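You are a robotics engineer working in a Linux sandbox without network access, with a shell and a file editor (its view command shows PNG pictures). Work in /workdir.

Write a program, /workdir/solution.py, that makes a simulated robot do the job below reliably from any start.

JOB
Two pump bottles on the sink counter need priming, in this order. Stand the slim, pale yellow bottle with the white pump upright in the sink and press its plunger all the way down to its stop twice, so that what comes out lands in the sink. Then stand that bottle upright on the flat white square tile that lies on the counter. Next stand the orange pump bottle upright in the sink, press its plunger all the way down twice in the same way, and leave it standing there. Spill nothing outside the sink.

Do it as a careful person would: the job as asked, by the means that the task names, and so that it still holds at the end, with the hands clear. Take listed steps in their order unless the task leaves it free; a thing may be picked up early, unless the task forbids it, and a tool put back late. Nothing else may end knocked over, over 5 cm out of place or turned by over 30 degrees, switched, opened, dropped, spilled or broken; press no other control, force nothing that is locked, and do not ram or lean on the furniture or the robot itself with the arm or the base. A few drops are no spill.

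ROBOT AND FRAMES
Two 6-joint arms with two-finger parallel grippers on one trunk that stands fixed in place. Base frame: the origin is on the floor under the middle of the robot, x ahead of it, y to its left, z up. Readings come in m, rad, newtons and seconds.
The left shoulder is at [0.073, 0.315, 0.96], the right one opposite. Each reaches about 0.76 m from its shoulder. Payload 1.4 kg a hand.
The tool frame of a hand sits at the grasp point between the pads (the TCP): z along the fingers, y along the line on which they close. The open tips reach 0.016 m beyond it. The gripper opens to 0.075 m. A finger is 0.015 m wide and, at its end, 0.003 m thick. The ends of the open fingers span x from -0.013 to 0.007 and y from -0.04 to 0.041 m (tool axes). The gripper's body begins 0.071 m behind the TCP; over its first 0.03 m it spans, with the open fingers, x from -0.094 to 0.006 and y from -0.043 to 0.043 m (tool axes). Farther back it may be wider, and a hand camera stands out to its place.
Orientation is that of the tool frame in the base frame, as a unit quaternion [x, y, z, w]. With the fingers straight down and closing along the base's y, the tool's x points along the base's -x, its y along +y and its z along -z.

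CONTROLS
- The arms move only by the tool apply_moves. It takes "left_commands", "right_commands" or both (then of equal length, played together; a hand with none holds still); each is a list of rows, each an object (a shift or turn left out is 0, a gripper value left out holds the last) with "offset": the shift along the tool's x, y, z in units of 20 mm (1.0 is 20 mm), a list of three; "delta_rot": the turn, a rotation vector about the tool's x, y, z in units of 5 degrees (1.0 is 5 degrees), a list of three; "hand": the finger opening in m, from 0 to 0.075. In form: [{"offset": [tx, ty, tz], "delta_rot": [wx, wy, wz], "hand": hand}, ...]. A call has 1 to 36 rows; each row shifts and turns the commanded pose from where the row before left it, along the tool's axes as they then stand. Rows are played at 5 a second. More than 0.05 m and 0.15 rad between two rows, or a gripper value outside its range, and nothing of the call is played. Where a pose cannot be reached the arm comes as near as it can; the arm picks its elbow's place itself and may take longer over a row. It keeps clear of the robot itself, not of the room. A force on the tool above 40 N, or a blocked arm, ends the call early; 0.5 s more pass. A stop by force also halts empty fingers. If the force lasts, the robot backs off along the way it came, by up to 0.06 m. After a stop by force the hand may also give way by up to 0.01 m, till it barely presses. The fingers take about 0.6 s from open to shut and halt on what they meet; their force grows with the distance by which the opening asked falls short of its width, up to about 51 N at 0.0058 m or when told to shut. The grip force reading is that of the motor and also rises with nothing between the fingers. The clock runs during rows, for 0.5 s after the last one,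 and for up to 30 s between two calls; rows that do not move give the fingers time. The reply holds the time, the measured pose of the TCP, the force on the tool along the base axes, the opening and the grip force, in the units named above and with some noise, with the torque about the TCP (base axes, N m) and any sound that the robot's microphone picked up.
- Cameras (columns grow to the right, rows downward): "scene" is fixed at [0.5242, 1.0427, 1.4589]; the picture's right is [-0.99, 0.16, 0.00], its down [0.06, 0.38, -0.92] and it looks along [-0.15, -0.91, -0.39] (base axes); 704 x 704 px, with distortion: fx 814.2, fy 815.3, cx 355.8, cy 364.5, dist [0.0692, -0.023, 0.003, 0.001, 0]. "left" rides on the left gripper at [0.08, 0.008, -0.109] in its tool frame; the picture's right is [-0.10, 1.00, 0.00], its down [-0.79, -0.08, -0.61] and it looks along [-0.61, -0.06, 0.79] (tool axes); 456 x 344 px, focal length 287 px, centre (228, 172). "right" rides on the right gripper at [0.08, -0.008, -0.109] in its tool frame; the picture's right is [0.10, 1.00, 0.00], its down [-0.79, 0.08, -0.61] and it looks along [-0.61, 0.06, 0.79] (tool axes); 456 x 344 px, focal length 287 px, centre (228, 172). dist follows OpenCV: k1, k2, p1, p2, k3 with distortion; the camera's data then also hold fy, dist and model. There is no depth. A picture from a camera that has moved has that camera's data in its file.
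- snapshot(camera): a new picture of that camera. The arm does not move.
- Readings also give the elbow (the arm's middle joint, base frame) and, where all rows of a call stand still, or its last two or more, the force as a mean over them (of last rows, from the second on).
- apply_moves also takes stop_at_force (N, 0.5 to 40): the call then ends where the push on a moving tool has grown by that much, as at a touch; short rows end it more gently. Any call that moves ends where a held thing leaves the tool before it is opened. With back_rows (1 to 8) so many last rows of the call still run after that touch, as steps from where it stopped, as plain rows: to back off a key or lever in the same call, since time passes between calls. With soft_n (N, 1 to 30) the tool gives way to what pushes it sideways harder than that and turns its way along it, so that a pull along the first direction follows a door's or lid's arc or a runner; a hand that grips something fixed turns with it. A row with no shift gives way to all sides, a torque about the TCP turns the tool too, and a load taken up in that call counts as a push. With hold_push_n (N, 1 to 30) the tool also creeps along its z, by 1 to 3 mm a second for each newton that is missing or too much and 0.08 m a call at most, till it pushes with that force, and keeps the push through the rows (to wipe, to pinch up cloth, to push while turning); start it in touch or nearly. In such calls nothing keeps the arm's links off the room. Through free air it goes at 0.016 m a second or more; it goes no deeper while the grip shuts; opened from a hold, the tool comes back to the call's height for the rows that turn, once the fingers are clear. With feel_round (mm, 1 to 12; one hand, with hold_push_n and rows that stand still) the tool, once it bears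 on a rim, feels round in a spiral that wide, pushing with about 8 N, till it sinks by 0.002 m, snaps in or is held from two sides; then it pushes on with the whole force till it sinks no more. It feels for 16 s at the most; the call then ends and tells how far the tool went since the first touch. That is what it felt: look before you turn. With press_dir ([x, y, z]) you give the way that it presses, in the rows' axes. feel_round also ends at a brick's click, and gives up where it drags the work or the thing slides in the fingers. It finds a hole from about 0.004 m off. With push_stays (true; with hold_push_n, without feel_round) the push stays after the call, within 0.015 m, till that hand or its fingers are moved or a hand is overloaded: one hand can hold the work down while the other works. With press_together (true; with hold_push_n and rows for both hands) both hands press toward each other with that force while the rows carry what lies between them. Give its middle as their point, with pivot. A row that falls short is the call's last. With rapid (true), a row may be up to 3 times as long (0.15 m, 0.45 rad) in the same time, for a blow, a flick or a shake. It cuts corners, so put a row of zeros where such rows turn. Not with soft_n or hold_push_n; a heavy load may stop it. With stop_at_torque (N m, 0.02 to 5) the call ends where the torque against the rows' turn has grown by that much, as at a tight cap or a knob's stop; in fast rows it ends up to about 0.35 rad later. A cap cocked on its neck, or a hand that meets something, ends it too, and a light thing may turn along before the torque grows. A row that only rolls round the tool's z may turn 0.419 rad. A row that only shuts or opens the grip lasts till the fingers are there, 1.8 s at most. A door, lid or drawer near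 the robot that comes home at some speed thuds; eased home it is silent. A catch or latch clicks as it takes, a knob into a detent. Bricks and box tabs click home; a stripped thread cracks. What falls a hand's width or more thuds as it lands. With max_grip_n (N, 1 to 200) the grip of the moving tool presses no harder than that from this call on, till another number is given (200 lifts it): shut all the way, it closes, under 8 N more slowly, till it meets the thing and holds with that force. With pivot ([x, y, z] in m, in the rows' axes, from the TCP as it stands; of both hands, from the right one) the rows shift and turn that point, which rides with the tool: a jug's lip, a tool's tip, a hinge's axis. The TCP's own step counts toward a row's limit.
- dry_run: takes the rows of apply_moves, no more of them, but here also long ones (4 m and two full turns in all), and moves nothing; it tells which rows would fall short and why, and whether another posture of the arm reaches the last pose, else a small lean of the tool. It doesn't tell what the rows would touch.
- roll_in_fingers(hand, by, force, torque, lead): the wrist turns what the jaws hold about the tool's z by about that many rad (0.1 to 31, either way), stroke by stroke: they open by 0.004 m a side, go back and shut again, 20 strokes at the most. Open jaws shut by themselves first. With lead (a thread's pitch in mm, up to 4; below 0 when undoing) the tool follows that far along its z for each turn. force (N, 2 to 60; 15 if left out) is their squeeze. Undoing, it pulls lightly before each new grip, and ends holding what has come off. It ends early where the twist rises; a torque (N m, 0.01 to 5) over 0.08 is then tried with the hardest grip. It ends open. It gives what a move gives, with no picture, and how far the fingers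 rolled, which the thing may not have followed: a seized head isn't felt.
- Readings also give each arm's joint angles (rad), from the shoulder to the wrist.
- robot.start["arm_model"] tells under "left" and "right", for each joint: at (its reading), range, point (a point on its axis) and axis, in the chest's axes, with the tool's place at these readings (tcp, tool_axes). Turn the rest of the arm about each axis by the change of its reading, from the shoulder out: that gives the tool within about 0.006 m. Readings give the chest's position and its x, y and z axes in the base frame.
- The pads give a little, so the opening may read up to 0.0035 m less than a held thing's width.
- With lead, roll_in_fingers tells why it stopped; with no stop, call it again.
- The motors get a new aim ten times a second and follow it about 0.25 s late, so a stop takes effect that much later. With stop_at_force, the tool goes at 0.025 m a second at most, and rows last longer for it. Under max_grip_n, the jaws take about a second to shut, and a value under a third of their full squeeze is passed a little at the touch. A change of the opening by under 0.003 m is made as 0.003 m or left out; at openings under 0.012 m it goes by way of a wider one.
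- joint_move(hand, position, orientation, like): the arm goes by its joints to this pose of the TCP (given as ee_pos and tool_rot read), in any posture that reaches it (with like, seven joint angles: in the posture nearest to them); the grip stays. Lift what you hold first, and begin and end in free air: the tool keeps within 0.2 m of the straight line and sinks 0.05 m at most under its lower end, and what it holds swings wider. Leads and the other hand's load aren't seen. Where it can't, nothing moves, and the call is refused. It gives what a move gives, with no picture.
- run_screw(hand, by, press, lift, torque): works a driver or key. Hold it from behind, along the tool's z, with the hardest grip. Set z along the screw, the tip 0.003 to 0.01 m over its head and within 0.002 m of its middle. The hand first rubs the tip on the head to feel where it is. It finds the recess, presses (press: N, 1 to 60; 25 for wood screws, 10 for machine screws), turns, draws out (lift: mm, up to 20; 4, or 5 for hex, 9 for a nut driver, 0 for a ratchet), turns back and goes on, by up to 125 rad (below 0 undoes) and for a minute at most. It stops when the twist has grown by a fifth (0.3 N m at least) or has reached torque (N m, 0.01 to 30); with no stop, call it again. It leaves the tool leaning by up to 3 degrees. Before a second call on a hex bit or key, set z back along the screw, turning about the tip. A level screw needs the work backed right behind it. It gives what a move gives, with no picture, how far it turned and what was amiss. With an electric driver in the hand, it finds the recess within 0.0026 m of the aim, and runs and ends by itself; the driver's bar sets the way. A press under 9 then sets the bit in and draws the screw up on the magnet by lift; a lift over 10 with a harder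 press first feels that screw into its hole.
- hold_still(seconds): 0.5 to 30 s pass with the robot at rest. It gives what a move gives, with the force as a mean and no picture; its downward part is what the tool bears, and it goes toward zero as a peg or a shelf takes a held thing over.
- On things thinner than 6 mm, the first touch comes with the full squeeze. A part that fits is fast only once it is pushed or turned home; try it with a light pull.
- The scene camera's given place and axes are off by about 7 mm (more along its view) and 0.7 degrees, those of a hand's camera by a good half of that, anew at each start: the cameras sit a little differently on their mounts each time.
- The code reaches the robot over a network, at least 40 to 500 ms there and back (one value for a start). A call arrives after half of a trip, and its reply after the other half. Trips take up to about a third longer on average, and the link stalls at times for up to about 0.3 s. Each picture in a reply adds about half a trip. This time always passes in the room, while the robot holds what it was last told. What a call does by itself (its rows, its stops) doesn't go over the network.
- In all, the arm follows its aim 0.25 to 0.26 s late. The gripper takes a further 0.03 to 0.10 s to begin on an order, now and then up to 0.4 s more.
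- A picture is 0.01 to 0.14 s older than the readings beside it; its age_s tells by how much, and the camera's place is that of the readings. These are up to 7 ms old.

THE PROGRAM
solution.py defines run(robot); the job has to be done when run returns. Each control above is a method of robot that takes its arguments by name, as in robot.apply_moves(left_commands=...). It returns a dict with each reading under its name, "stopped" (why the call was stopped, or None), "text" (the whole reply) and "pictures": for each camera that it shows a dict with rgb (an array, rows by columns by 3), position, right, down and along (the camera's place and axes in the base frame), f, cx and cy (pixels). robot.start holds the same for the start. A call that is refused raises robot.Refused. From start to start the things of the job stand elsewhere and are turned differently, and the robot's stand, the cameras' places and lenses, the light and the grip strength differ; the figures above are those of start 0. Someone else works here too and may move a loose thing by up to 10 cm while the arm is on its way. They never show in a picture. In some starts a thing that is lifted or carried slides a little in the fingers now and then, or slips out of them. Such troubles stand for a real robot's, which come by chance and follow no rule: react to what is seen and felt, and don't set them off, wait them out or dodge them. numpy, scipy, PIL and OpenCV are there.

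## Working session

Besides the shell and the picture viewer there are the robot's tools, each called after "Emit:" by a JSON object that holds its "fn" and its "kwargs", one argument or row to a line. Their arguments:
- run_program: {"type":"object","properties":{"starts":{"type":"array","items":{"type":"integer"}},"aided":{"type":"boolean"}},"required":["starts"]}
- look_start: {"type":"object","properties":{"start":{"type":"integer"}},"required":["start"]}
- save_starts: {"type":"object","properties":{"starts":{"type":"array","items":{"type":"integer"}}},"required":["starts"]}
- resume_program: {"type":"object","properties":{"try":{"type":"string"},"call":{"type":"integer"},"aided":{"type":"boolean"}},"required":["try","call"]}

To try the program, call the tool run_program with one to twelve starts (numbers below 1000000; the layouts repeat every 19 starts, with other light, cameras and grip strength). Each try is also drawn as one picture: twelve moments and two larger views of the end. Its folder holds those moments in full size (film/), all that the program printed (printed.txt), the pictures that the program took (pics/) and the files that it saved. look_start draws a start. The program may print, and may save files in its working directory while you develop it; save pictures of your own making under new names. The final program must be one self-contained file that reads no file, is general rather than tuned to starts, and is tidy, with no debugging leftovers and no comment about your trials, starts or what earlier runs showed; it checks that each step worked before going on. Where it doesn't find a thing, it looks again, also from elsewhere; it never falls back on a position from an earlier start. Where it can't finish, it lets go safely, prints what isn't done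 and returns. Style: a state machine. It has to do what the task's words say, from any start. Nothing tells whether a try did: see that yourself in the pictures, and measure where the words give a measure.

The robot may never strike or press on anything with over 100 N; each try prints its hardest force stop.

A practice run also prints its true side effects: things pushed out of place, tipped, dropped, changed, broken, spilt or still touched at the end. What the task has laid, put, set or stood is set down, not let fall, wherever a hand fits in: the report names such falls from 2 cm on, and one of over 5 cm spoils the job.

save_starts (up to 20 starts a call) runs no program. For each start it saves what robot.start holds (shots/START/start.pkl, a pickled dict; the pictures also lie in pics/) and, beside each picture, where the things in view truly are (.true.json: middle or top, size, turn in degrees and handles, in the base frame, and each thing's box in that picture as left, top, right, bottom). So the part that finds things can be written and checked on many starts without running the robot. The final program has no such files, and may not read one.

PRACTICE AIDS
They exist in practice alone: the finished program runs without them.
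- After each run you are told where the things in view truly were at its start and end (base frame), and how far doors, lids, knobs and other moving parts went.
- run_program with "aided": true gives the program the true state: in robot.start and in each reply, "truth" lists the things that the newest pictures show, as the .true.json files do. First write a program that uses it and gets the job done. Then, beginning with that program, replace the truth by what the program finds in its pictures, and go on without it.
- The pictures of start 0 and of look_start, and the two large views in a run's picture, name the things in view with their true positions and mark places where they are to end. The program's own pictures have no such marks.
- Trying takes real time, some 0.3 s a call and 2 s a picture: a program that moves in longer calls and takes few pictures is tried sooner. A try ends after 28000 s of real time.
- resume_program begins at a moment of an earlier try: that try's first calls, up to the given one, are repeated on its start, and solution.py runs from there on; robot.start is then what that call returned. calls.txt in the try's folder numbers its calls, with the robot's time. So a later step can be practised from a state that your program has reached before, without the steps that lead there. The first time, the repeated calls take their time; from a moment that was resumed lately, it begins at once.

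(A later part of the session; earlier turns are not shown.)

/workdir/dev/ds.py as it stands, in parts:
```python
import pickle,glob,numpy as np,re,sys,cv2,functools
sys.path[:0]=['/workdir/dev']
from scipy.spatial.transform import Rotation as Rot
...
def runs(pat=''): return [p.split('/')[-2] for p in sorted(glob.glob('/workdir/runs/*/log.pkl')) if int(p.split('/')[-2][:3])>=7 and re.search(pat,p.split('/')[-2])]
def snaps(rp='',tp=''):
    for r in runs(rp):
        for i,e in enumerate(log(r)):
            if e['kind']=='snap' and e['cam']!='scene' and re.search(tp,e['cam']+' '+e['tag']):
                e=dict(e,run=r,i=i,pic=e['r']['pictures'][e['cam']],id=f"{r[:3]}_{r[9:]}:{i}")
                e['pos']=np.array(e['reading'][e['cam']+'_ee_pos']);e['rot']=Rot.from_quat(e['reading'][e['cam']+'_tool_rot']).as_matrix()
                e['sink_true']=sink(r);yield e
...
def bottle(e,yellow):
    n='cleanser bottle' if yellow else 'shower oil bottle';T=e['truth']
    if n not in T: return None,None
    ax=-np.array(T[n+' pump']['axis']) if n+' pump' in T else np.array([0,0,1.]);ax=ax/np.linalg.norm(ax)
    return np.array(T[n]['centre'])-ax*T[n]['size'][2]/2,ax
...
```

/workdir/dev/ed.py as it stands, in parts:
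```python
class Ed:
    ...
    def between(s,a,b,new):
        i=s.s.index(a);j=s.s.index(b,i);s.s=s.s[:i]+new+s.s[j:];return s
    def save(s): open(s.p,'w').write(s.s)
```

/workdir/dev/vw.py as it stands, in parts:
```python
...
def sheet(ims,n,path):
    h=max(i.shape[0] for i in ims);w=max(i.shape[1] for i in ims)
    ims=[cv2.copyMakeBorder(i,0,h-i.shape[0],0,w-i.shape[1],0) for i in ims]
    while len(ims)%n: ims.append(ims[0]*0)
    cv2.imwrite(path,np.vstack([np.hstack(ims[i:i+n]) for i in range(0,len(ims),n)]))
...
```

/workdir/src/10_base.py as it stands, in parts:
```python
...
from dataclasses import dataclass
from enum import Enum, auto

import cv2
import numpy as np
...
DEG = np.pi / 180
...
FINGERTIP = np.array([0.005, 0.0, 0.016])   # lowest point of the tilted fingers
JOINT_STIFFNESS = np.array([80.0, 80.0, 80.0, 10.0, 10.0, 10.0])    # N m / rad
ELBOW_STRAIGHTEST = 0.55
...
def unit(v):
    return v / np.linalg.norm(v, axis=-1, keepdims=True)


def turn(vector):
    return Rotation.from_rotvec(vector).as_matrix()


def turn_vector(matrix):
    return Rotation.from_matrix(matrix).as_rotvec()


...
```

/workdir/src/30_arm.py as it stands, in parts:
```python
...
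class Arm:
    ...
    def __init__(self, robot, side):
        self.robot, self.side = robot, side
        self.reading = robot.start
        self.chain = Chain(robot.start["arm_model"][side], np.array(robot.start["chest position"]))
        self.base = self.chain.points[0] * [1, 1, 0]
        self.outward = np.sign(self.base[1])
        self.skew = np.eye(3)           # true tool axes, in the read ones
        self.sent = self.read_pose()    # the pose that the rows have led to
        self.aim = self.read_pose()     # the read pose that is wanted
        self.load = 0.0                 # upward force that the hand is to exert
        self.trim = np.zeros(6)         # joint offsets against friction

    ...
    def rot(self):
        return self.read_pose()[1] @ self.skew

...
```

View /workdir/v/a.png

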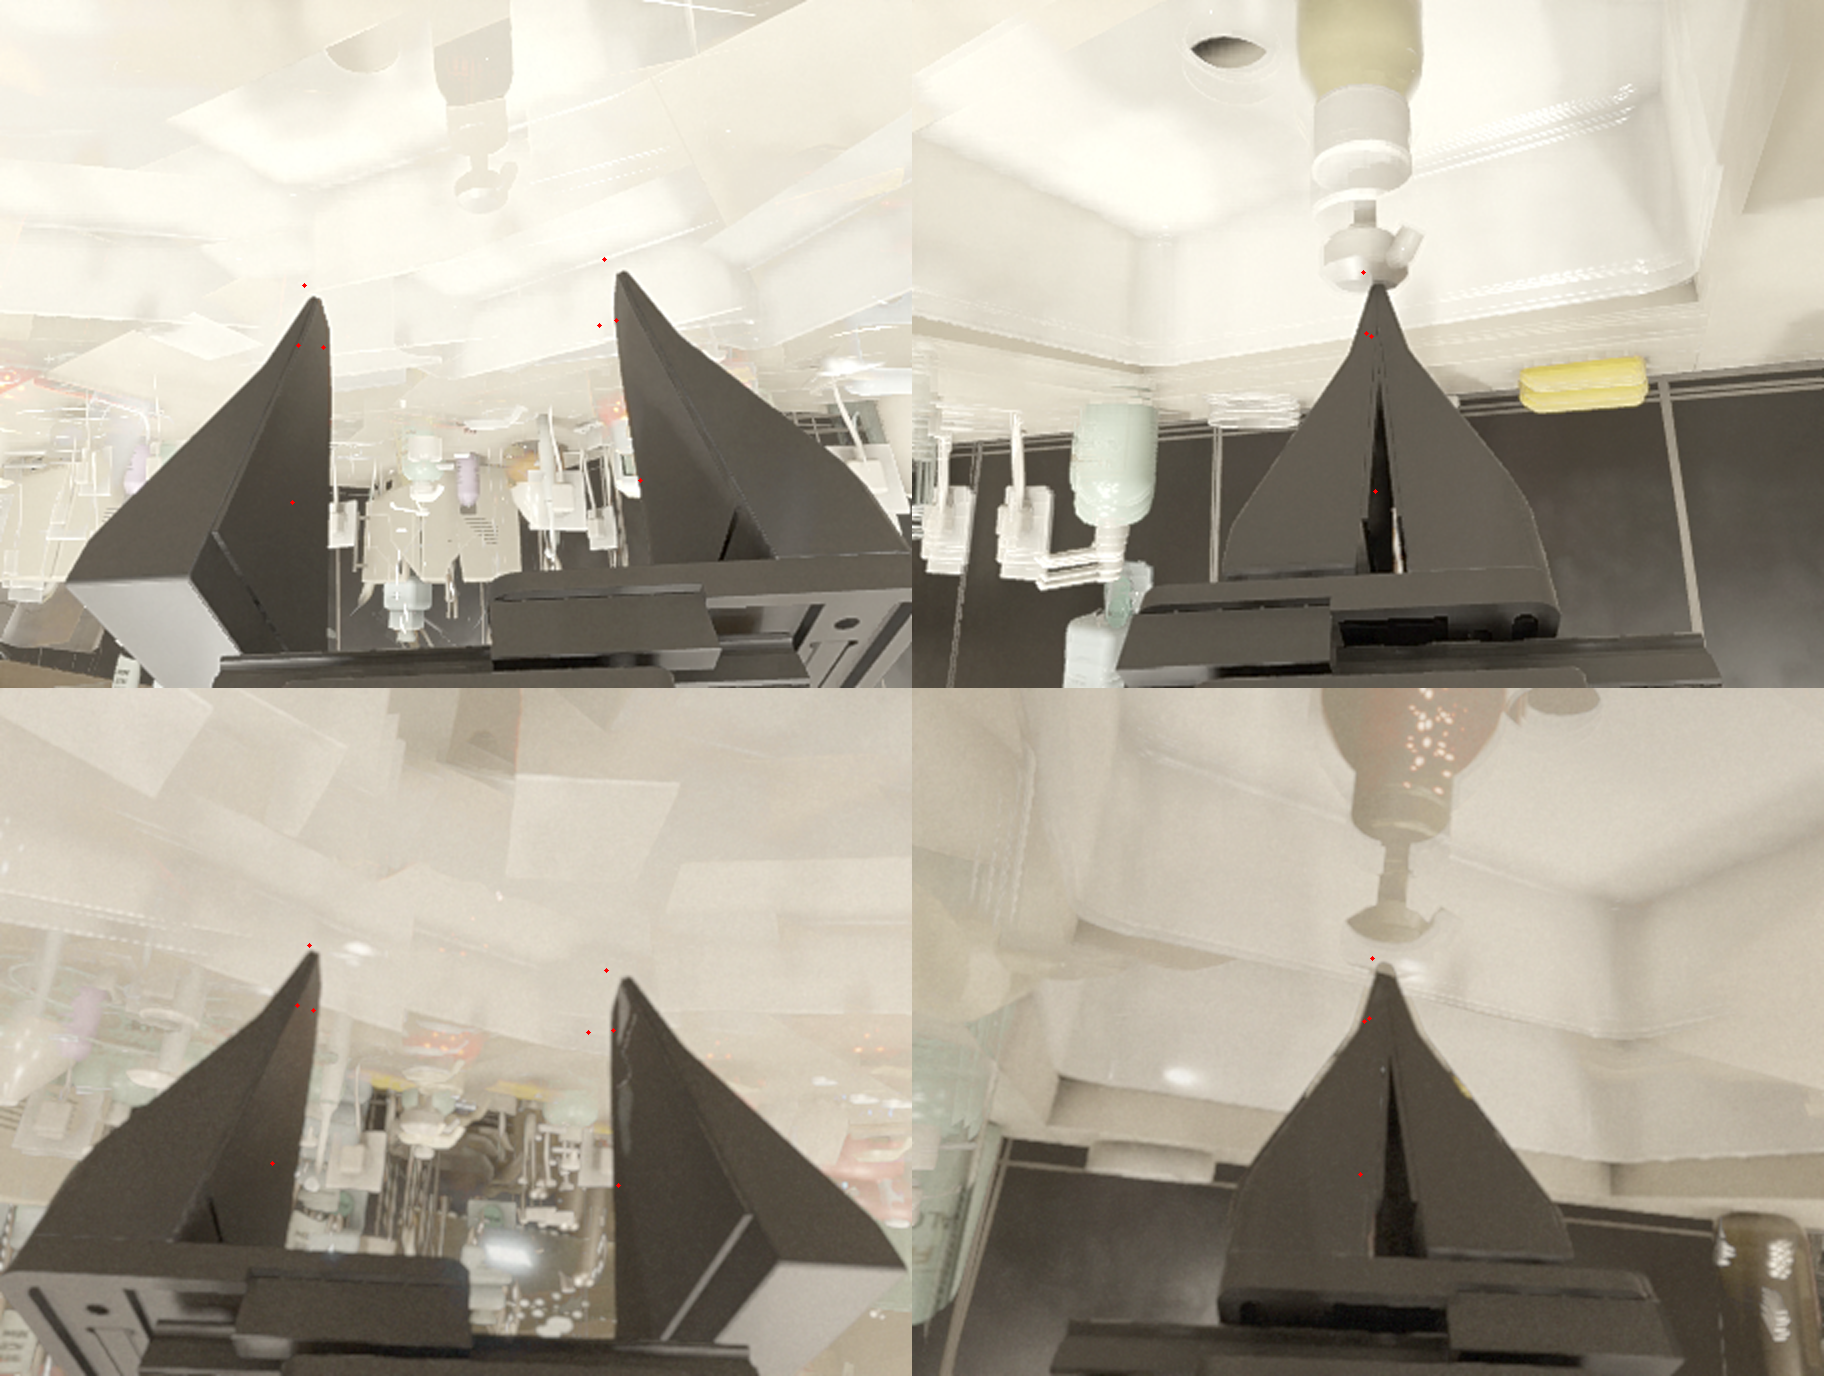

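```bash
cd /workdir && cat > src/20_view.py <<'E'
# ---------------------------------------------------------------- pictures

class View:
    """A hand camera's picture, with the readings that go with it."""

    def __init__(self, picture, pos, rot, opening):
        self.rgb = picture["rgb"].astype(np.float32)
        self.focal = picture["f"]
        self.centre = np.array([picture["cx"], picture["cy"]]) - 0.5
        self.tcp, self.read_rot, self.opening = pos, rot, opening
        self.seat = rot.T @ (np.array(picture["position"]) - pos)
        self.seat_axes = rot.T @ turn(turn_vector(np.c_[picture["right"], picture["down"], picture["along"]]))
        self.correct(np.eye(3), np.zeros(3))

    def correct(self, skew, mount):
        """Place the camera, given the tool's skew and the mount's offset."""
        self.tool = self.read_rot @ skew
        self.position = self.tcp + self.tool @ (self.seat + mount)
        self.axes = self.tool @ self.seat_axes
        self.free = np.ones(self.rgb.shape[:2], np.float32)     # not hidden by the hand
        for part in (*fingers(FINGER, self.opening), PALM):
            outline = self.project(self.tcp + part @ self.tool.T)
            cv2.fillConvexPoly(self.free, cv2.convexHull(outline.round().astype(np.int32)), 0.0)
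        self.free = cv2.erode(self.free, np.ones((5, 5)), borderValue=0.0)
        return self

    def project(self, points):
        local = (points - self.position) @ self.axes
        return self.centre + self.focal * local[..., :2] / np.maximum(local[..., 2:], 0.005)

    def rays(self, pixels):
        """Directions of pixels in the tool's axes."""
        flat = (pixels - self.centre) / self.focal
        return unit(np.concatenate([flat, np.ones_like(flat[..., :1])], axis=-1)) @ self.seat_axes.T

    @cached_property
    def lines(self):
        """Straight edges: the normals of their planes through the camera, and their lengths."""
        grey = 255 * (self.rgb.mean(axis=2) / 255) ** 0.6
        found = cv2.createLineSegmentDetector().detect(grey.astype(np.uint8))[0]
        ends = np.zeros((1, 2, 2)) if found is None else found.reshape(-1, 2, 2)
        lengths = np.linalg.norm(ends[:, 0] - ends[:, 1], axis=1)
        clear = sample(cv2.erode(self.free, np.ones((13, 13))), ends.mean(axis=1)) > 0.5
        keep = clear & (lengths > 18)
        rays = self.rays(ends[keep])
        return unit(np.cross(rays[:, 0], rays[:, 1])), lengths[keep]


def fingers(points, opening):
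    """Points of one finger, repeated for both, in the tool's axes."""
    return np.array([(points + [0.0, opening / 2, 0.0]) * [1, side, 1] for side in (-1, 1)])


def sample(image, pixels):
    """An image's values at pixels in an array of any shape; 0 outside it."""
    grid = pixels.reshape(len(pixels), -1, 2).astype(np.float32)
    return cv2.remap(image, grid, None, cv2.INTER_LINEAR).reshape(pixels.shape[:-1] + image.shape[2:])


def blur(image, sigma):
    return cv2.GaussianBlur(image, (0, 0), sigma)


def measure_mount(views):
    """The camera's offset on the hand, from the dark fingertips in front of the bright counter."""
    view = views[0]
    brightest = np.max([each.rgb.mean(axis=2) for each in views], axis=0)
    window = np.stack(np.meshgrid(np.arange(-36, 36, 0.25), np.arange(-30, 50, 0.25)), axis=-1)
    normal, target = np.zeros((3, 3)), np.zeros(3)
    for tip in fingers(FINGERTIP + [0.0, TIP_THICKNESS / 2, 0.0], view.opening):
        pixels = view.project(view.tcp + view.tool @ tip) + window
        patch = sample(brightest, pixels)
        dark = patch < (np.percentile(patch, 5) + np.percentile(patch, 75)) / 2
        _, labels, stats, _ = cv2.connectedComponentsWithStats(dark.astype(np.uint8))
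        finger = pixels[labels == 1 + np.argmax(stats[1:, cv2.CC_STAT_AREA])]
        end = finger[:, 1].min()
        ray = view.rays(np.array([finger[finger[:, 1] < end + 1.5, 0].mean(), end]))
        across = np.eye(3) - np.outer(ray, ray)
        normal += across
        target += across @ (tip - view.seat)
    mount = np.linalg.solve(normal, target)
    return mount if np.linalg.norm(mount) < 0.02 else None


def measure_skew(views, skew, spreads=(6, 4, 3, 2, 1.5, 1, 1, 0.7, 0.7, 0.5, 0.5)):
    """The tool's true axes in the read ones: those that make the room's edges square."""
    normals = np.vstack([view.lines[0] for view in views])
    trust = np.concatenate([np.minimum(view.lines[1], 150) ** 1.5 for view in views])
    room = np.concatenate([np.repeat(view.read_rot[None], len(view.lines[1]), axis=0) for view in views])
    for spread in spreads:
        turned = normals @ skew.T
        errors = np.einsum("nij,nj->ni", room, turned)
        nearest = np.arange(len(errors)), np.abs(errors).argmin(axis=1)
        slopes = np.cross(turned, room[nearest])
        weighted = slopes.T * trust / (1 + (errors[nearest] / (spread * DEG)) ** 2) ** 2
        skew = turn(-np.linalg.solve(weighted @ slopes + 100 * np.eye(3), weighted @ errors[nearest])) @ skew
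    return skew


E
python - <<'E'
import sys;sys.path.insert(0,'/workdir/dev');from ed import Ed
e=Ed('src/10_base.py')
e.sub("from enum import Enum, auto\n","from enum import Enum, auto\nfrom functools import cached_property\n")
e.sub("JOINT_STIFFNESS =",'''TIP_THICKNESS = 0.003
FINGER = np.array([[0.005, 0.0, 0.016], [0.005, 0.003, 0.016], [-0.008, 0.0, 0.016],
                   [-0.012, 0.025, -0.066], [-0.012, 0.0, -0.066], [-0.07, 0.0, -0.06]])
PALM = np.array([[x, y, -0.066] for x in (-0.008, -0.09) for y in (-0.07, 0.07)])
JOINT_STIFFNESS =''')
e.save()
E
cat >> dev/ds.py <<'E'
import types
S=types.ModuleType('S');sys.modules['S']=S
exec(compile(''.join(open(f).read() for f in sorted(glob.glob('/workdir/src/*.py'))),'/tmp/cat.py','exec'),S.__dict__);open('/tmp/cat.py','w').write(''.join(open(f).read() for f in sorted(glob.glob('/workdir/src/*.py'))))
def raw(e): return S.View(e['pic'],e['pos'],e['rot'],e['reading'][e['cam']+'_gripper_width'])
@functools.lru_cache(None)
def calib(r,side):
    vs=[raw(e) for e in snaps(r+'$',side+' survey')][:3]
    m=S.measure_mount(vs)
    for v in vs: v.correct(np.eye(3),m)
    return S.measure_skew(vs,np.eye(3)),m
def view(e): return raw(e).correct(*calib(e['run'],e['cam']))
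def canvas(v,k=1,g=1): return cv2.resize((255*(v.rgb/255)**g).astype(np.uint8)[:,:,::-1],None,fx=k,fy=k,interpolation=cv2.INTER_CUBIC)
def dots(im,px,k=1,col=(255,0,255),r=0):
    for p in px.reshape(-1,2): cv2.circle(im,tuple(np.round(((p+.5)*k-.5).clip(-9999,9999)).astype(int)),r,col,-1)
def line(im,px,k=1,col=(255,0,255),closed=False): cv2.polylines(im,[np.round(((px+.5)*k-.5).clip(-9999,9999)*16).astype(np.int32)],closed,col,1,cv2.LINE_AA,4)
E
cat > /tmp/c.py <<'E'
import sys;sys.path.insert(0,'/workdir/dev');from ds import *
ims=[]
for r in runs('007_start2$|008'):
  for side in('left','right'):
    sk,m=calib(r,side);print(r,side,(m*1000).round(1),np.degrees(S.turn_vector(sk)).round(2),[np.degrees(S.turn_vector(S.measure_skew([view(e)],sk,(1,.7,.5,.5))@sk.T)).round(1).tolist() for e in snaps(r+'$',side+' survey')])
for e in list(snaps('start30'))[::5]:
    v=view(e);im=canvas(v,1,.6);im[cv2.morphologyEx(v.free,cv2.MORPH_GRADIENT,np.ones((2,2)))>0]=(0,0,255);ims.append(im)
sheet(ims[:12],4,'v/a.png')
E
python /tmp/c.py
```

```text
007_start2 left [-5.2 -4.6  2.4] [1.18 0.33 1.69] [[-0.2, -0.3, 0.1], [0.0, -0.6, 0.1], [0.6, -0.3, -0.0]]
007_start2 right [ 2.7 -2.  -4.6] [ 0.48 -5.4  -0.99] [[-0.1, 0.1, 0.0], [-0.0, -0.0, -0.1], [-0.0, -0.1, 0.0]]
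008_start19 left [ 2.7 -0.4 -2.5] [ 0.   -1.11 -0.02] [[-0.2, 0.0, -0.0], [-0.0, -0.3, 0.1], [0.3, 0.4, 0.1]]
008_start19 right [-7.6 -1.6  5.9] [ 1.47  2.43 -1.78] [[0.2, -0.3, -0.1], [-0.2, -0.7, -0.0], [-0.8, -0.5, -0.1]]
008_start22 left [-11.5  -1.8  10.6] [ 2.75  3.13 -1.72] [[-0.3, -0.1, -0.1], [0.1, 0.1, 0.1], [0.2, -0.0, 0.1]]
008_start22 right [-4.9  3.  10.2] [-0.73 -3.28 -3.93] [[0.4, 0.0, 0.1], [-0.0, -0.1, -0.0], [-0.3, -0.1, -0.0]]
008_start24 left [-2.3 -4.   2.6] [-1.91 -2.53 -2.24] [[-0.4, 0.1, -0.0], [0.1, -0.2, 0.1], [0.4, 0.1, 0.0]]
008_start24 right [-1.3 -2.3 -0.8] [ 1.07 -1.18 -1.73] [[0.1, -0.0, -0.0], [0.1, -0.2, -0.0], [-0.2, -0.0, 0.0]]
008_start30 left [ 1.2 -3.3  0.8] [3.07 1.4  0.09] [[-0.4, -0.1, -0.0], [0.1, -0.5, 0.2], [0.4, 0.3, 0.0]]
008_start30 right [-2.8 -3.   4. ] [-0.05 -1.18 -2.84] [[0.1, 0.0, 0.0], [0.1, -0.1, 0.1], [-0.3, -0.1, -0.1]]
```

View /workdir/v/a.png

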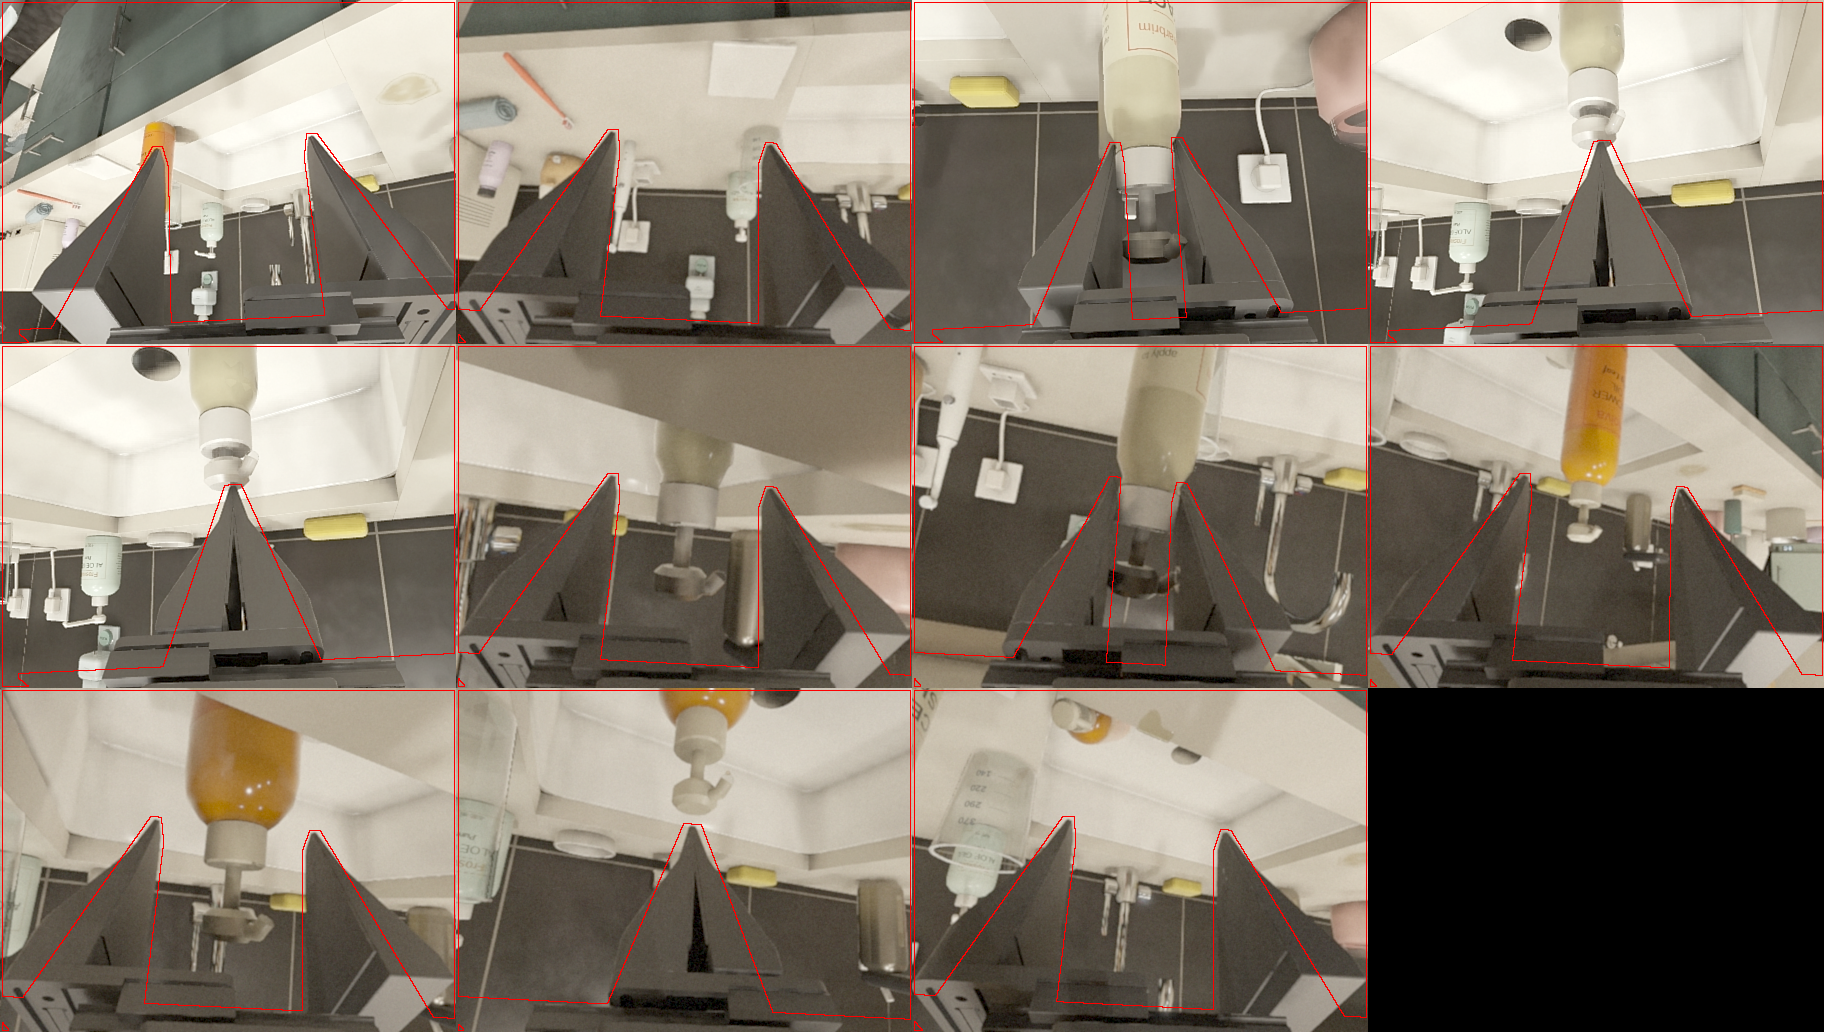

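```bash
cd /workdir && python - <<'E'
import sys;sys.path.insert(0,'/workdir/dev');from ed import Ed
e=Ed('src/10_base.py')
e.between("FINGER = ","JOINT_STIFFNESS =",'''FINGER = np.array([[0.005, 0.0, 0.016], [0.005, 0.003, 0.016], [-0.008, 0.0, 0.016],
                   [-0.005, 0.026, -0.055], [-0.005, 0.004, -0.06], [-0.07, 0.004, -0.06]])
PALM = np.array([[x, y, -0.055] for x in (-0.002, -0.09) for y in (-0.12, 0.12)])
''').save()
Ed('src/20_view.py').sub("< 0.02 else","< 0.03 else").save()
E
cat > /tmp/c.py <<'E'
import sys;sys.path.insert(0,'/workdir/dev');from ds import *
for r in runs('007_start2$|008'):
  for side in('left','right'):
    sk,m=calib(r,side);es=list(snaps(r+'$',side+' '))[:14];o=[]
    for k in (.94,.96,.98,.99,1,1.01,1.02,1.04,1.06):
        tot=0
        for e in es:
            v=view(e);v.focal*=k;s=S.measure_skew([v],sk,(3,2,1,.7,.5,.5));n,l=v.lines
            d=np.abs(n@s.T@v.read_rot.T).min(1);tot+=(l/(1+(d/.004)**2)).sum()
        o.append(tot)
    print(r,side,es[0]['pic']['f'],list(es[0]['pic'])[1:],(m*1000).round(1),(np.array(o)/max(o)*100).round())
E
python /tmp/c.py
```

```text
007_start2 left 286.8 ['right', 'down', 'along', 'f', 'cx', 'cy', 'age_s', 'rgb'] [-5.2 -4.6  2.4] [ 95.  97.  99.  99. 100. 100.  98.  96.  94.]
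007_start2 right 286.8 ['right', 'down', 'along', 'f', 'cx', 'cy', 'age_s', 'rgb'] [ 2.7 -2.  -4.6] [ 90.  95.  99. 100.  99.  98.  97.  94.  91.]
008_start19 left 286.8 ['right', 'down', 'along', 'f', 'cx', 'cy', 'age_s', 'rgb'] [ 2.7 -0.4 -2.5] [ 91.  94.  98.  99. 100.  99.  98.  94.  91.]
008_start19 right 286.8 ['right', 'down', 'along', 'f', 'cx', 'cy', 'age_s', 'rgb'] [-7.6 -1.6  5.9] [ 90.  91.  97.  99. 100. 100.  99.  94.  93.]
008_start22 left 286.8 ['right', 'down', 'along', 'f', 'cx', 'cy', 'age_s', 'rgb'] [-11.5  -1.8  10.6] [ 93.  96.  98.  99. 100. 100.  99.  97.  95.]
008_start22 right 286.8 ['right', 'down', 'along', 'f', 'cx', 'cy', 'age_s', 'rgb'] [-4.9  3.  10.2] [ 82.  89.  95.  98. 100. 100.  98.  90.  85.]
008_start24 left 286.8 ['right', 'down', 'along', 'f', 'cx', 'cy', 'age_s', 'rgb'] [-2.3 -4.   2.6] [ 95.  97.  99. 100. 100. 100.  99.  98.  95.]
008_start24 right 286.8 ['right', 'down', 'along', 'f', 'cx', 'cy', 'age_s', 'rgb'] [-1.3 -2.3 -0.8] [ 83.  90.  97.  99. 100.  97.  95.  88.  82.]
008_start30 left 286.8 ['right', 'down', 'along', 'f', 'cx', 'cy', 'age_s', 'rgb'] [ 1.2 -3.3  0.8] [ 82.  85.  93.  98. 100.  98.  95.  88.  82.]
008_start30 right 286.8 ['right', 'down', 'along', 'f', 'cx', 'cy', 'age_s', 'rgb'] [-2.8 -3.   4. ] [ 91.  93.  97.  99. 100. 100.  98.  93.  90.]
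```

```bash
cd /workdir && cat > /tmp/c.py <<'E'
import sys;sys.path.insert(0,'/workdir/dev');from ds import *
ims=[];K=9
for r,i in (('start19',19),('start24',19),('008_start22',19),('start30',136),('start30',142)):
    e=[e for e in snaps(r) if e['i']==i][0];v=view(e);y='yellow' in e['bottle'];foot,ax=bottle(e,y);top=foot+ax*(.173 if y else .178)
    v.correct(S.measure_skew([v],calib(e['run'],e['cam'])[0],(1,.7,.5)),calib(e['run'],e['cam'])[1])
    side=S.unit(np.cross(top-v.position,ax));print(v.position-top)
    a,b=np.meshgrid(np.arange(-32*K,32*K)/K/1000,-np.arange(-40*K,65*K)/K/1000)
    im=S.sample(v.rgb,v.project(top+a[...,None]*side+b[...,None]*ax));im=(255*(im/255)**.7).astype(np.uint8)[:,:,::-1].copy()
    for m in range(-30,31,5):
        for n in range(-40,65,5): cv2.circle(im,((m+32)*K,(n+40)*K),2 if m%10==0 and n%10==0 else 1,(0,0,255) if m*n==0 else (255,0,0),-1)
    ims.append(im)
sheet(ims,3,'v/a.png')
E
python /tmp/c.py
```

```text
[-0.16761038 -0.07757524  0.03990882]
[-0.17800934  0.00620693  0.01790999]
[-0.15437575  0.05266689  0.04513083]
[-0.13949269 -0.10564442  0.03864491]
[-0.09931804 -0.08045779  0.02225952]
```

View /workdir/v/a.png

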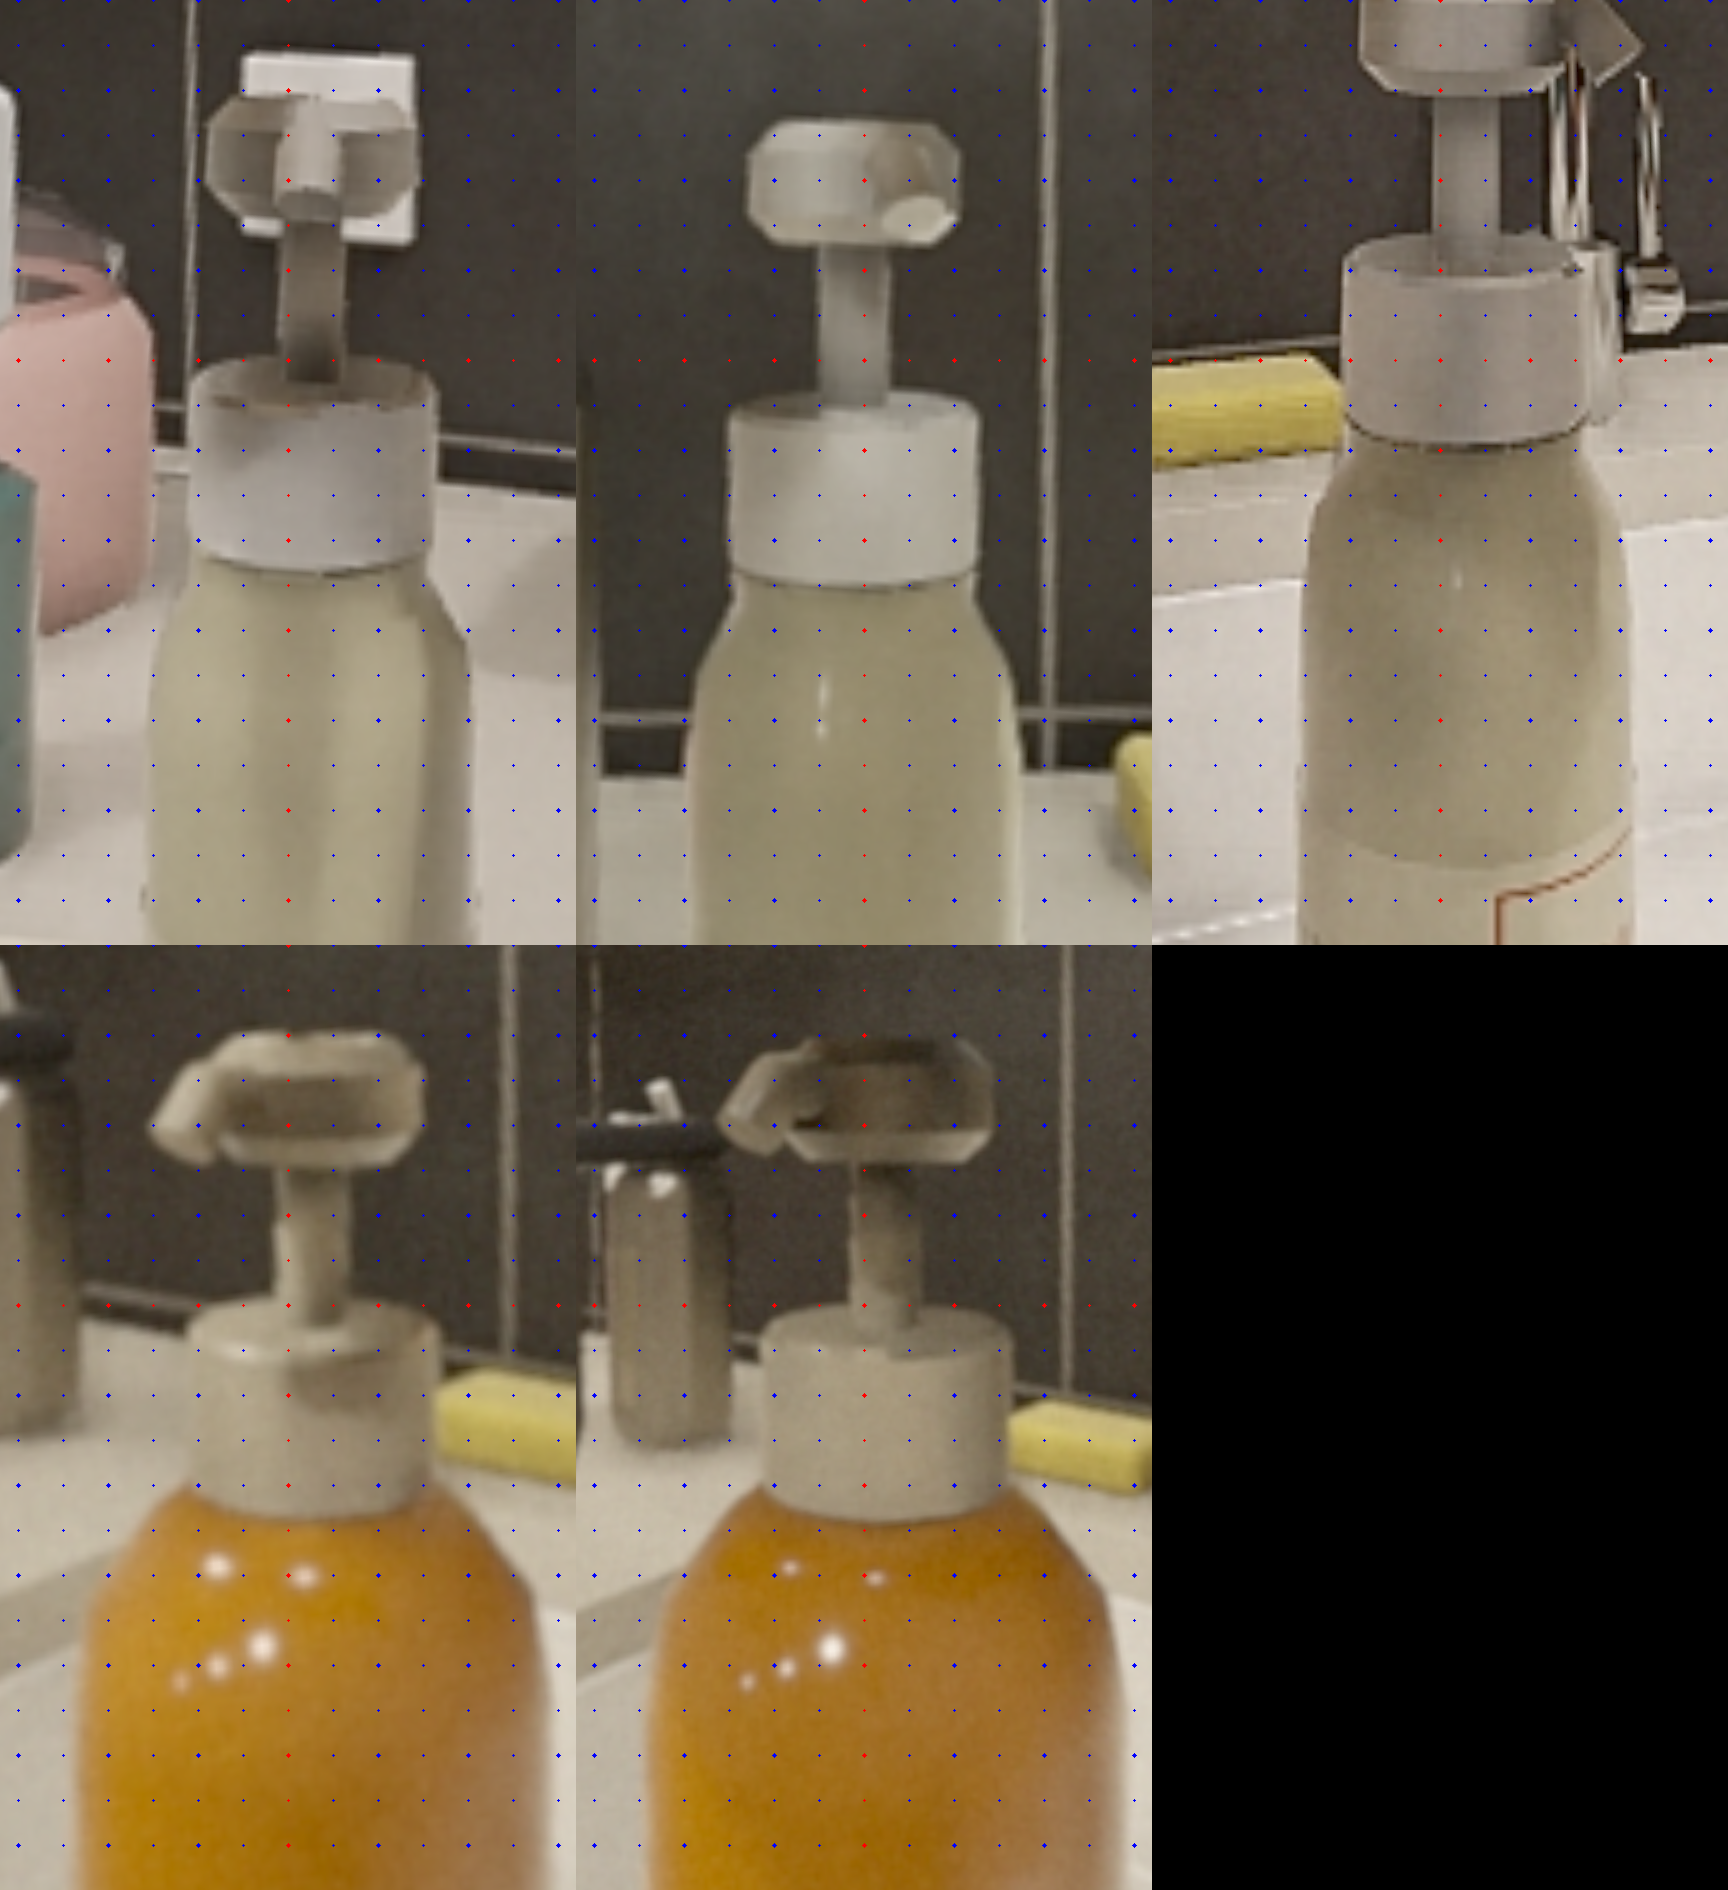

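```bash
cd /workdir && python dev/lg.py 008_start30 '' 104 160 | cut -c1-160
```

```text
104 118.7 r each_for_collar/settle p[547 124 892] e[1 1 2] r[-0.2 -0.2 0.0] L0.0 w75.0 | foot[546 123 724] ax[-0 -0] col-tcp[-1 -1 -2] pump-0.0
105 119.5 r each_for_collar/settle p[545 121 883] e[-1 -2 -8] r[0.1 0.5 -0.2] L0.0 w75.0 | foot[546 123 724] ax[-0 -0] col-tcp[1 2 8] pump-0.0
106 120.2 r each_for_collar/settle p[547 124 890] e[1 1 -1] r[-0.2 -0.2 0.0] L0.0 w75.0 | foot[546 123 724] ax[-0 -0] col-tcp[-1 -1 1] pump-0.0
108 122.2 r pick/grip p[547 121 889] e[1 -2 -2] r[0.4 0.4 -0.4] L0.0 w29.9 | foot[540 132 726] ax[2 -3] col-tcp[-1 1 4] pump2.0
109 124.0 r pick/move p[546 124 923] e[-0 1 -2] r[-0.1 -0.0 -0.1] L1.7 w29.9 | foot[540 134 758] ax[2 -3] col-tcp[-0 0 1] pump2.0
111 130.8 r carry/move p[305 -209 1102] e[1 0 -1] r[0.0 -0.4 -0.3] L1.7 w29.8 | foot[258 -214 946] ax[16 2] col-tcp[-1 1 4] pump1.8
113 133.9 l /look_toward/park/move p[166 131 1104] e[0 1 4] r[-0.1 -0.5 0.0] L0.0 w75.0 | foot[259 -214 947] ax[16 2] col-tcp[139 -340 4] pump1.8
115 137.4 r carry/move p[439 -311 1079] e[-4 1 -4] r[-0.1 0.8 -0.0] L1.7 w29.8 | foot[434 -309 918] ax[1 -1] col-tcp[-3 -0 6] pump1.7
119 139.2 r set_down/move p[445 -311 1064] e[0 0 3] r[-0.2 -0.3 0.3] L1.7 w29.8 | foot[443 -310 904] ax[-1 -1] col-tcp[-4 -1 6] pump1.7
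120 140.0 r set_down/settle p[445 -311 1063] e[0 0 2] r[-0.1 -0.2 0.0] L1.7 w29.7 | foot[444 -312 902] ax[-1 -0] col-tcp[-3 -1 6] pump1.7
121 141.8 r set_down/move p[444 -312 1049] e[-1 -1 -1] r[0.0 0.5 -0.1] L0.0 w29.7 | foot[441 -313 888] ax[-0 -0] col-tcp[-3 -1 7] pump1.7
122 142.6 r set_down/move p[443 -311 1049] e[-2 0 2] r[-0.1 0.1 -0.2] L-0.7 w29.7 | foot[441 -313 888] ax[-0 -0] col-tcp[-2 -2 7] pump1.7
123 143.4 r set_down/move p[443 -312 1049] e[-2 -1 0] r[0.0 0.1 -0.0] L0.0 w29.7 | foot[441 -313 888] ax[-0 -0] col-tcp[-2 -1 7] pump1.7
124 146.3 r set_down/release/grip p[445 -312 1047] e[-0 -1 -2] r[0.2 0.1 -0.1] L0.0 w74.5 | foot[441 -313 888] ax[-0 -0] col-tcp[-4 -1 8] pump-0.0
126 148.5 r check/withdraw/move p[328 -309 1091] e[3 -1 4] r[-0.3 -0.6 -0.1] L0.0 w74.5 | foot[441 -313 888] ax[-0 -0] col-tcp[113 -4 -36] pump-0.0
128 150.2 r /look_toward/park/move p[261 -308 1099] e[1 -1 -1] r[0.2 0.1 -0.1] L0.0 w74.5 | foot[441 -313 888] ax[-0 -0] col-tcp[180 -6 -45] pump-0.0
130 152.3 r /look_toward/park/move p[230 -195 1099] e[0 -1 -1] r[-0.1 0.3 0.4] L0.0 w74.5 | foot[411 -81 880] ax[-0 -0] col-tcp[181 114 -47] pump-0.0
132 153.2 r h_for_collar/park/move p[230 -195 1099] e[-0 -1 -1] r[-0.2 0.3 0.3] L0.0 w74.5 | foot[411 -81 880] ax[-0 -0] col-tcp[181 114 -47] pump-0.0
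133 154.7 r /reach_for_collar/move p[310 -144 1086] e[1 1 3] r[-0.0 -0.2 0.1] L0.0 w74.5 | foot[411 -81 880] ax[-0 -0] col-tcp[101 63 -33] pump-0.0
135 156.2 r /reach_for_collar/move p[370 -106 1066] e[-2 -1 -2] r[-0.1 0.7 -0.1] L0.0 w74.5 | foot[411 -81 880] ax[-0 -0] col-tcp[41 25 -13] pump-0.0
137 157.9 r /reach_for_collar/move p[408 -83 1052] e[-3 -2 -0] r[-0.1 0.7 -0.1] L0.0 w74.5 | foot[411 -81 880] ax[-0 -0] col-tcp[3 2 0] pump-0.0
138 158.7 r each_for_collar/settle p[412 -80 1054] e[1 1 2] r[0.0 -0.5 0.0] L0.0 w74.5 | foot[411 -81 880] ax[-0 -0] col-tcp[-1 -1 -2] pump-0.0
139 159.5 r each_for_collar/settle p[412 -80 1054] e[1 1 2] r[-0.1 -0.4 0.1] L0.0 w74.5 | foot[411 -81 880] ax[-0 -0] col-tcp[-1 -1 -2] pump-0.0
140 160.3 r each_for_collar/settle p[412 -80 1054] e[1 1 2] r[-0.1 -0.5 0.0] L0.0 w74.5 | foot[411 -81 880] ax[-0 -0] col-tcp[-1 -1 -2] pump-0.0
141 161.0 r each_for_collar/settle p[411 -81 1051] e[-0 -0 -1] r[0.1 0.1 -0.1] L0.0 w74.5 | foot[411 -81 880] ax[-0 -0] col-tcp[0 0 1] pump-0.0
143 163.2 r pick/grip p[411 -80 1052] e[0 1 0] r[-0.0 -0.3 0.1] L0.0 w27.1 | foot[409 -84 881] ax[-0 2] col-tcp[-2 2 1] pump0.3
144 164.8 r pick/move p[410 -80 1088] e[-1 1 1] r[-0.2 -0.6 -0.0] L3.3 w27.1 | foot[409 -84 916] ax[-0 2] col-tcp[-2 2 0] pump0.3
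146 168.0 r carry/move p[550 -142 1092] e[-1 -0 6] r[-0.2 -0.9 -0.3] L3.3 w27.1 | foot[551 -141 920] ax[-1 -1] col-tcp[-1 -0 -0] pump0.1
147 170.4 r set_down/move p[555 -142 941] e[4 0 10] r[0.0 -0.9 -0.1] L3.3 w27.1 | foot[554 -140 769] ax[-0 -1] col-tcp[-1 -0 -0] pump0.2
149 171.9 r set_down/move p[552 -141 917] e[1 -1 9] r[-0.5 -0.8 0.1] L3.3 w27.1 | foot[554 -140 744] ax[-1 -1] col-tcp[-0 -1 -1] pump0.2
150 172.7 r set_down/settle p[551 -140 909] e[0 0 1] r[0.2 -0.3 -0.0] L3.3 w27.1 | foot[552 -141 737] ax[-1 -0] col-tcp[-1 -1 -0] pump0.2
151 174.5 r set_down/move p[548 -141 896] e[-3 -1 -0] r[0.3 0.8 0.0] L0.0 w27.1 | foot[545 -144 724] ax[1 1] col-tcp[-1 -1 -0] pump0.2
152 175.3 r set_down/move p[548 -141 896] e[-3 -1 2] r[0.2 0.8 -0.1] L-0.7 w27.1 | foot[546 -143 724] ax[1 1] col-tcp[0 -0 0] pump0.2
153 176.1 r set_down/move p[548 -141 896] e[-3 -1 0] r[0.2 0.8 0.0] L0.0 w27.1 | foot[546 -143 724] ax[1 1] col-tcp[0 -0 0] pump0.2
154 179.1 r set_down/release/grip p[549 -140 893] e[-1 -0 -2] r[0.6 0.4 -0.1] L0.0 w75.0 | foot[546 -143 724] ax[-0 -0] col-tcp[-3 -3 3] pump-0.0
156 181.0 r pump/move p[539 -145 954] e[-1 -0 -11] r[-0.1 0.9 0.4] L0.0 w75.0 | foot[546 -143 724] ax[-0 -0] col-tcp[7 2 -58] pump-0.0
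157 181.8 r pump/settle p[540 -145 964] e[1 -0 -1] r[-0.1 0.3 -0.0] L0.0 w75.0 | foot[546 -143 724] ax[-0 -0] col-tcp[6 2 -68] pump-0.0
158 183.4 r pump/grip p[540 -146 967] e[1 -1 1] r[0.2 0.2 -0.1] L0.0 w0.0 | foot[546 -143 724] ax[-0 -0] col-tcp[6 3 -71] pump-0.0
159 184.6 r pump/move p[541 -146 961] e[1 -1 4] r[0.1 -0.2 -0.0] L0.0 w0.0 | foot[546 -143 724] ax[-0 -0] col-tcp[5 3 -65] pump-0.0
160 185.3 r pump/settle p[540 -145 959] e[-0 -0 2] r[0.1 0.1 -0.3] L0.0 w0.0 | foot[546 -143 724] ax[-0 -0] col-tcp[6 2 -63] pump-0.0
```

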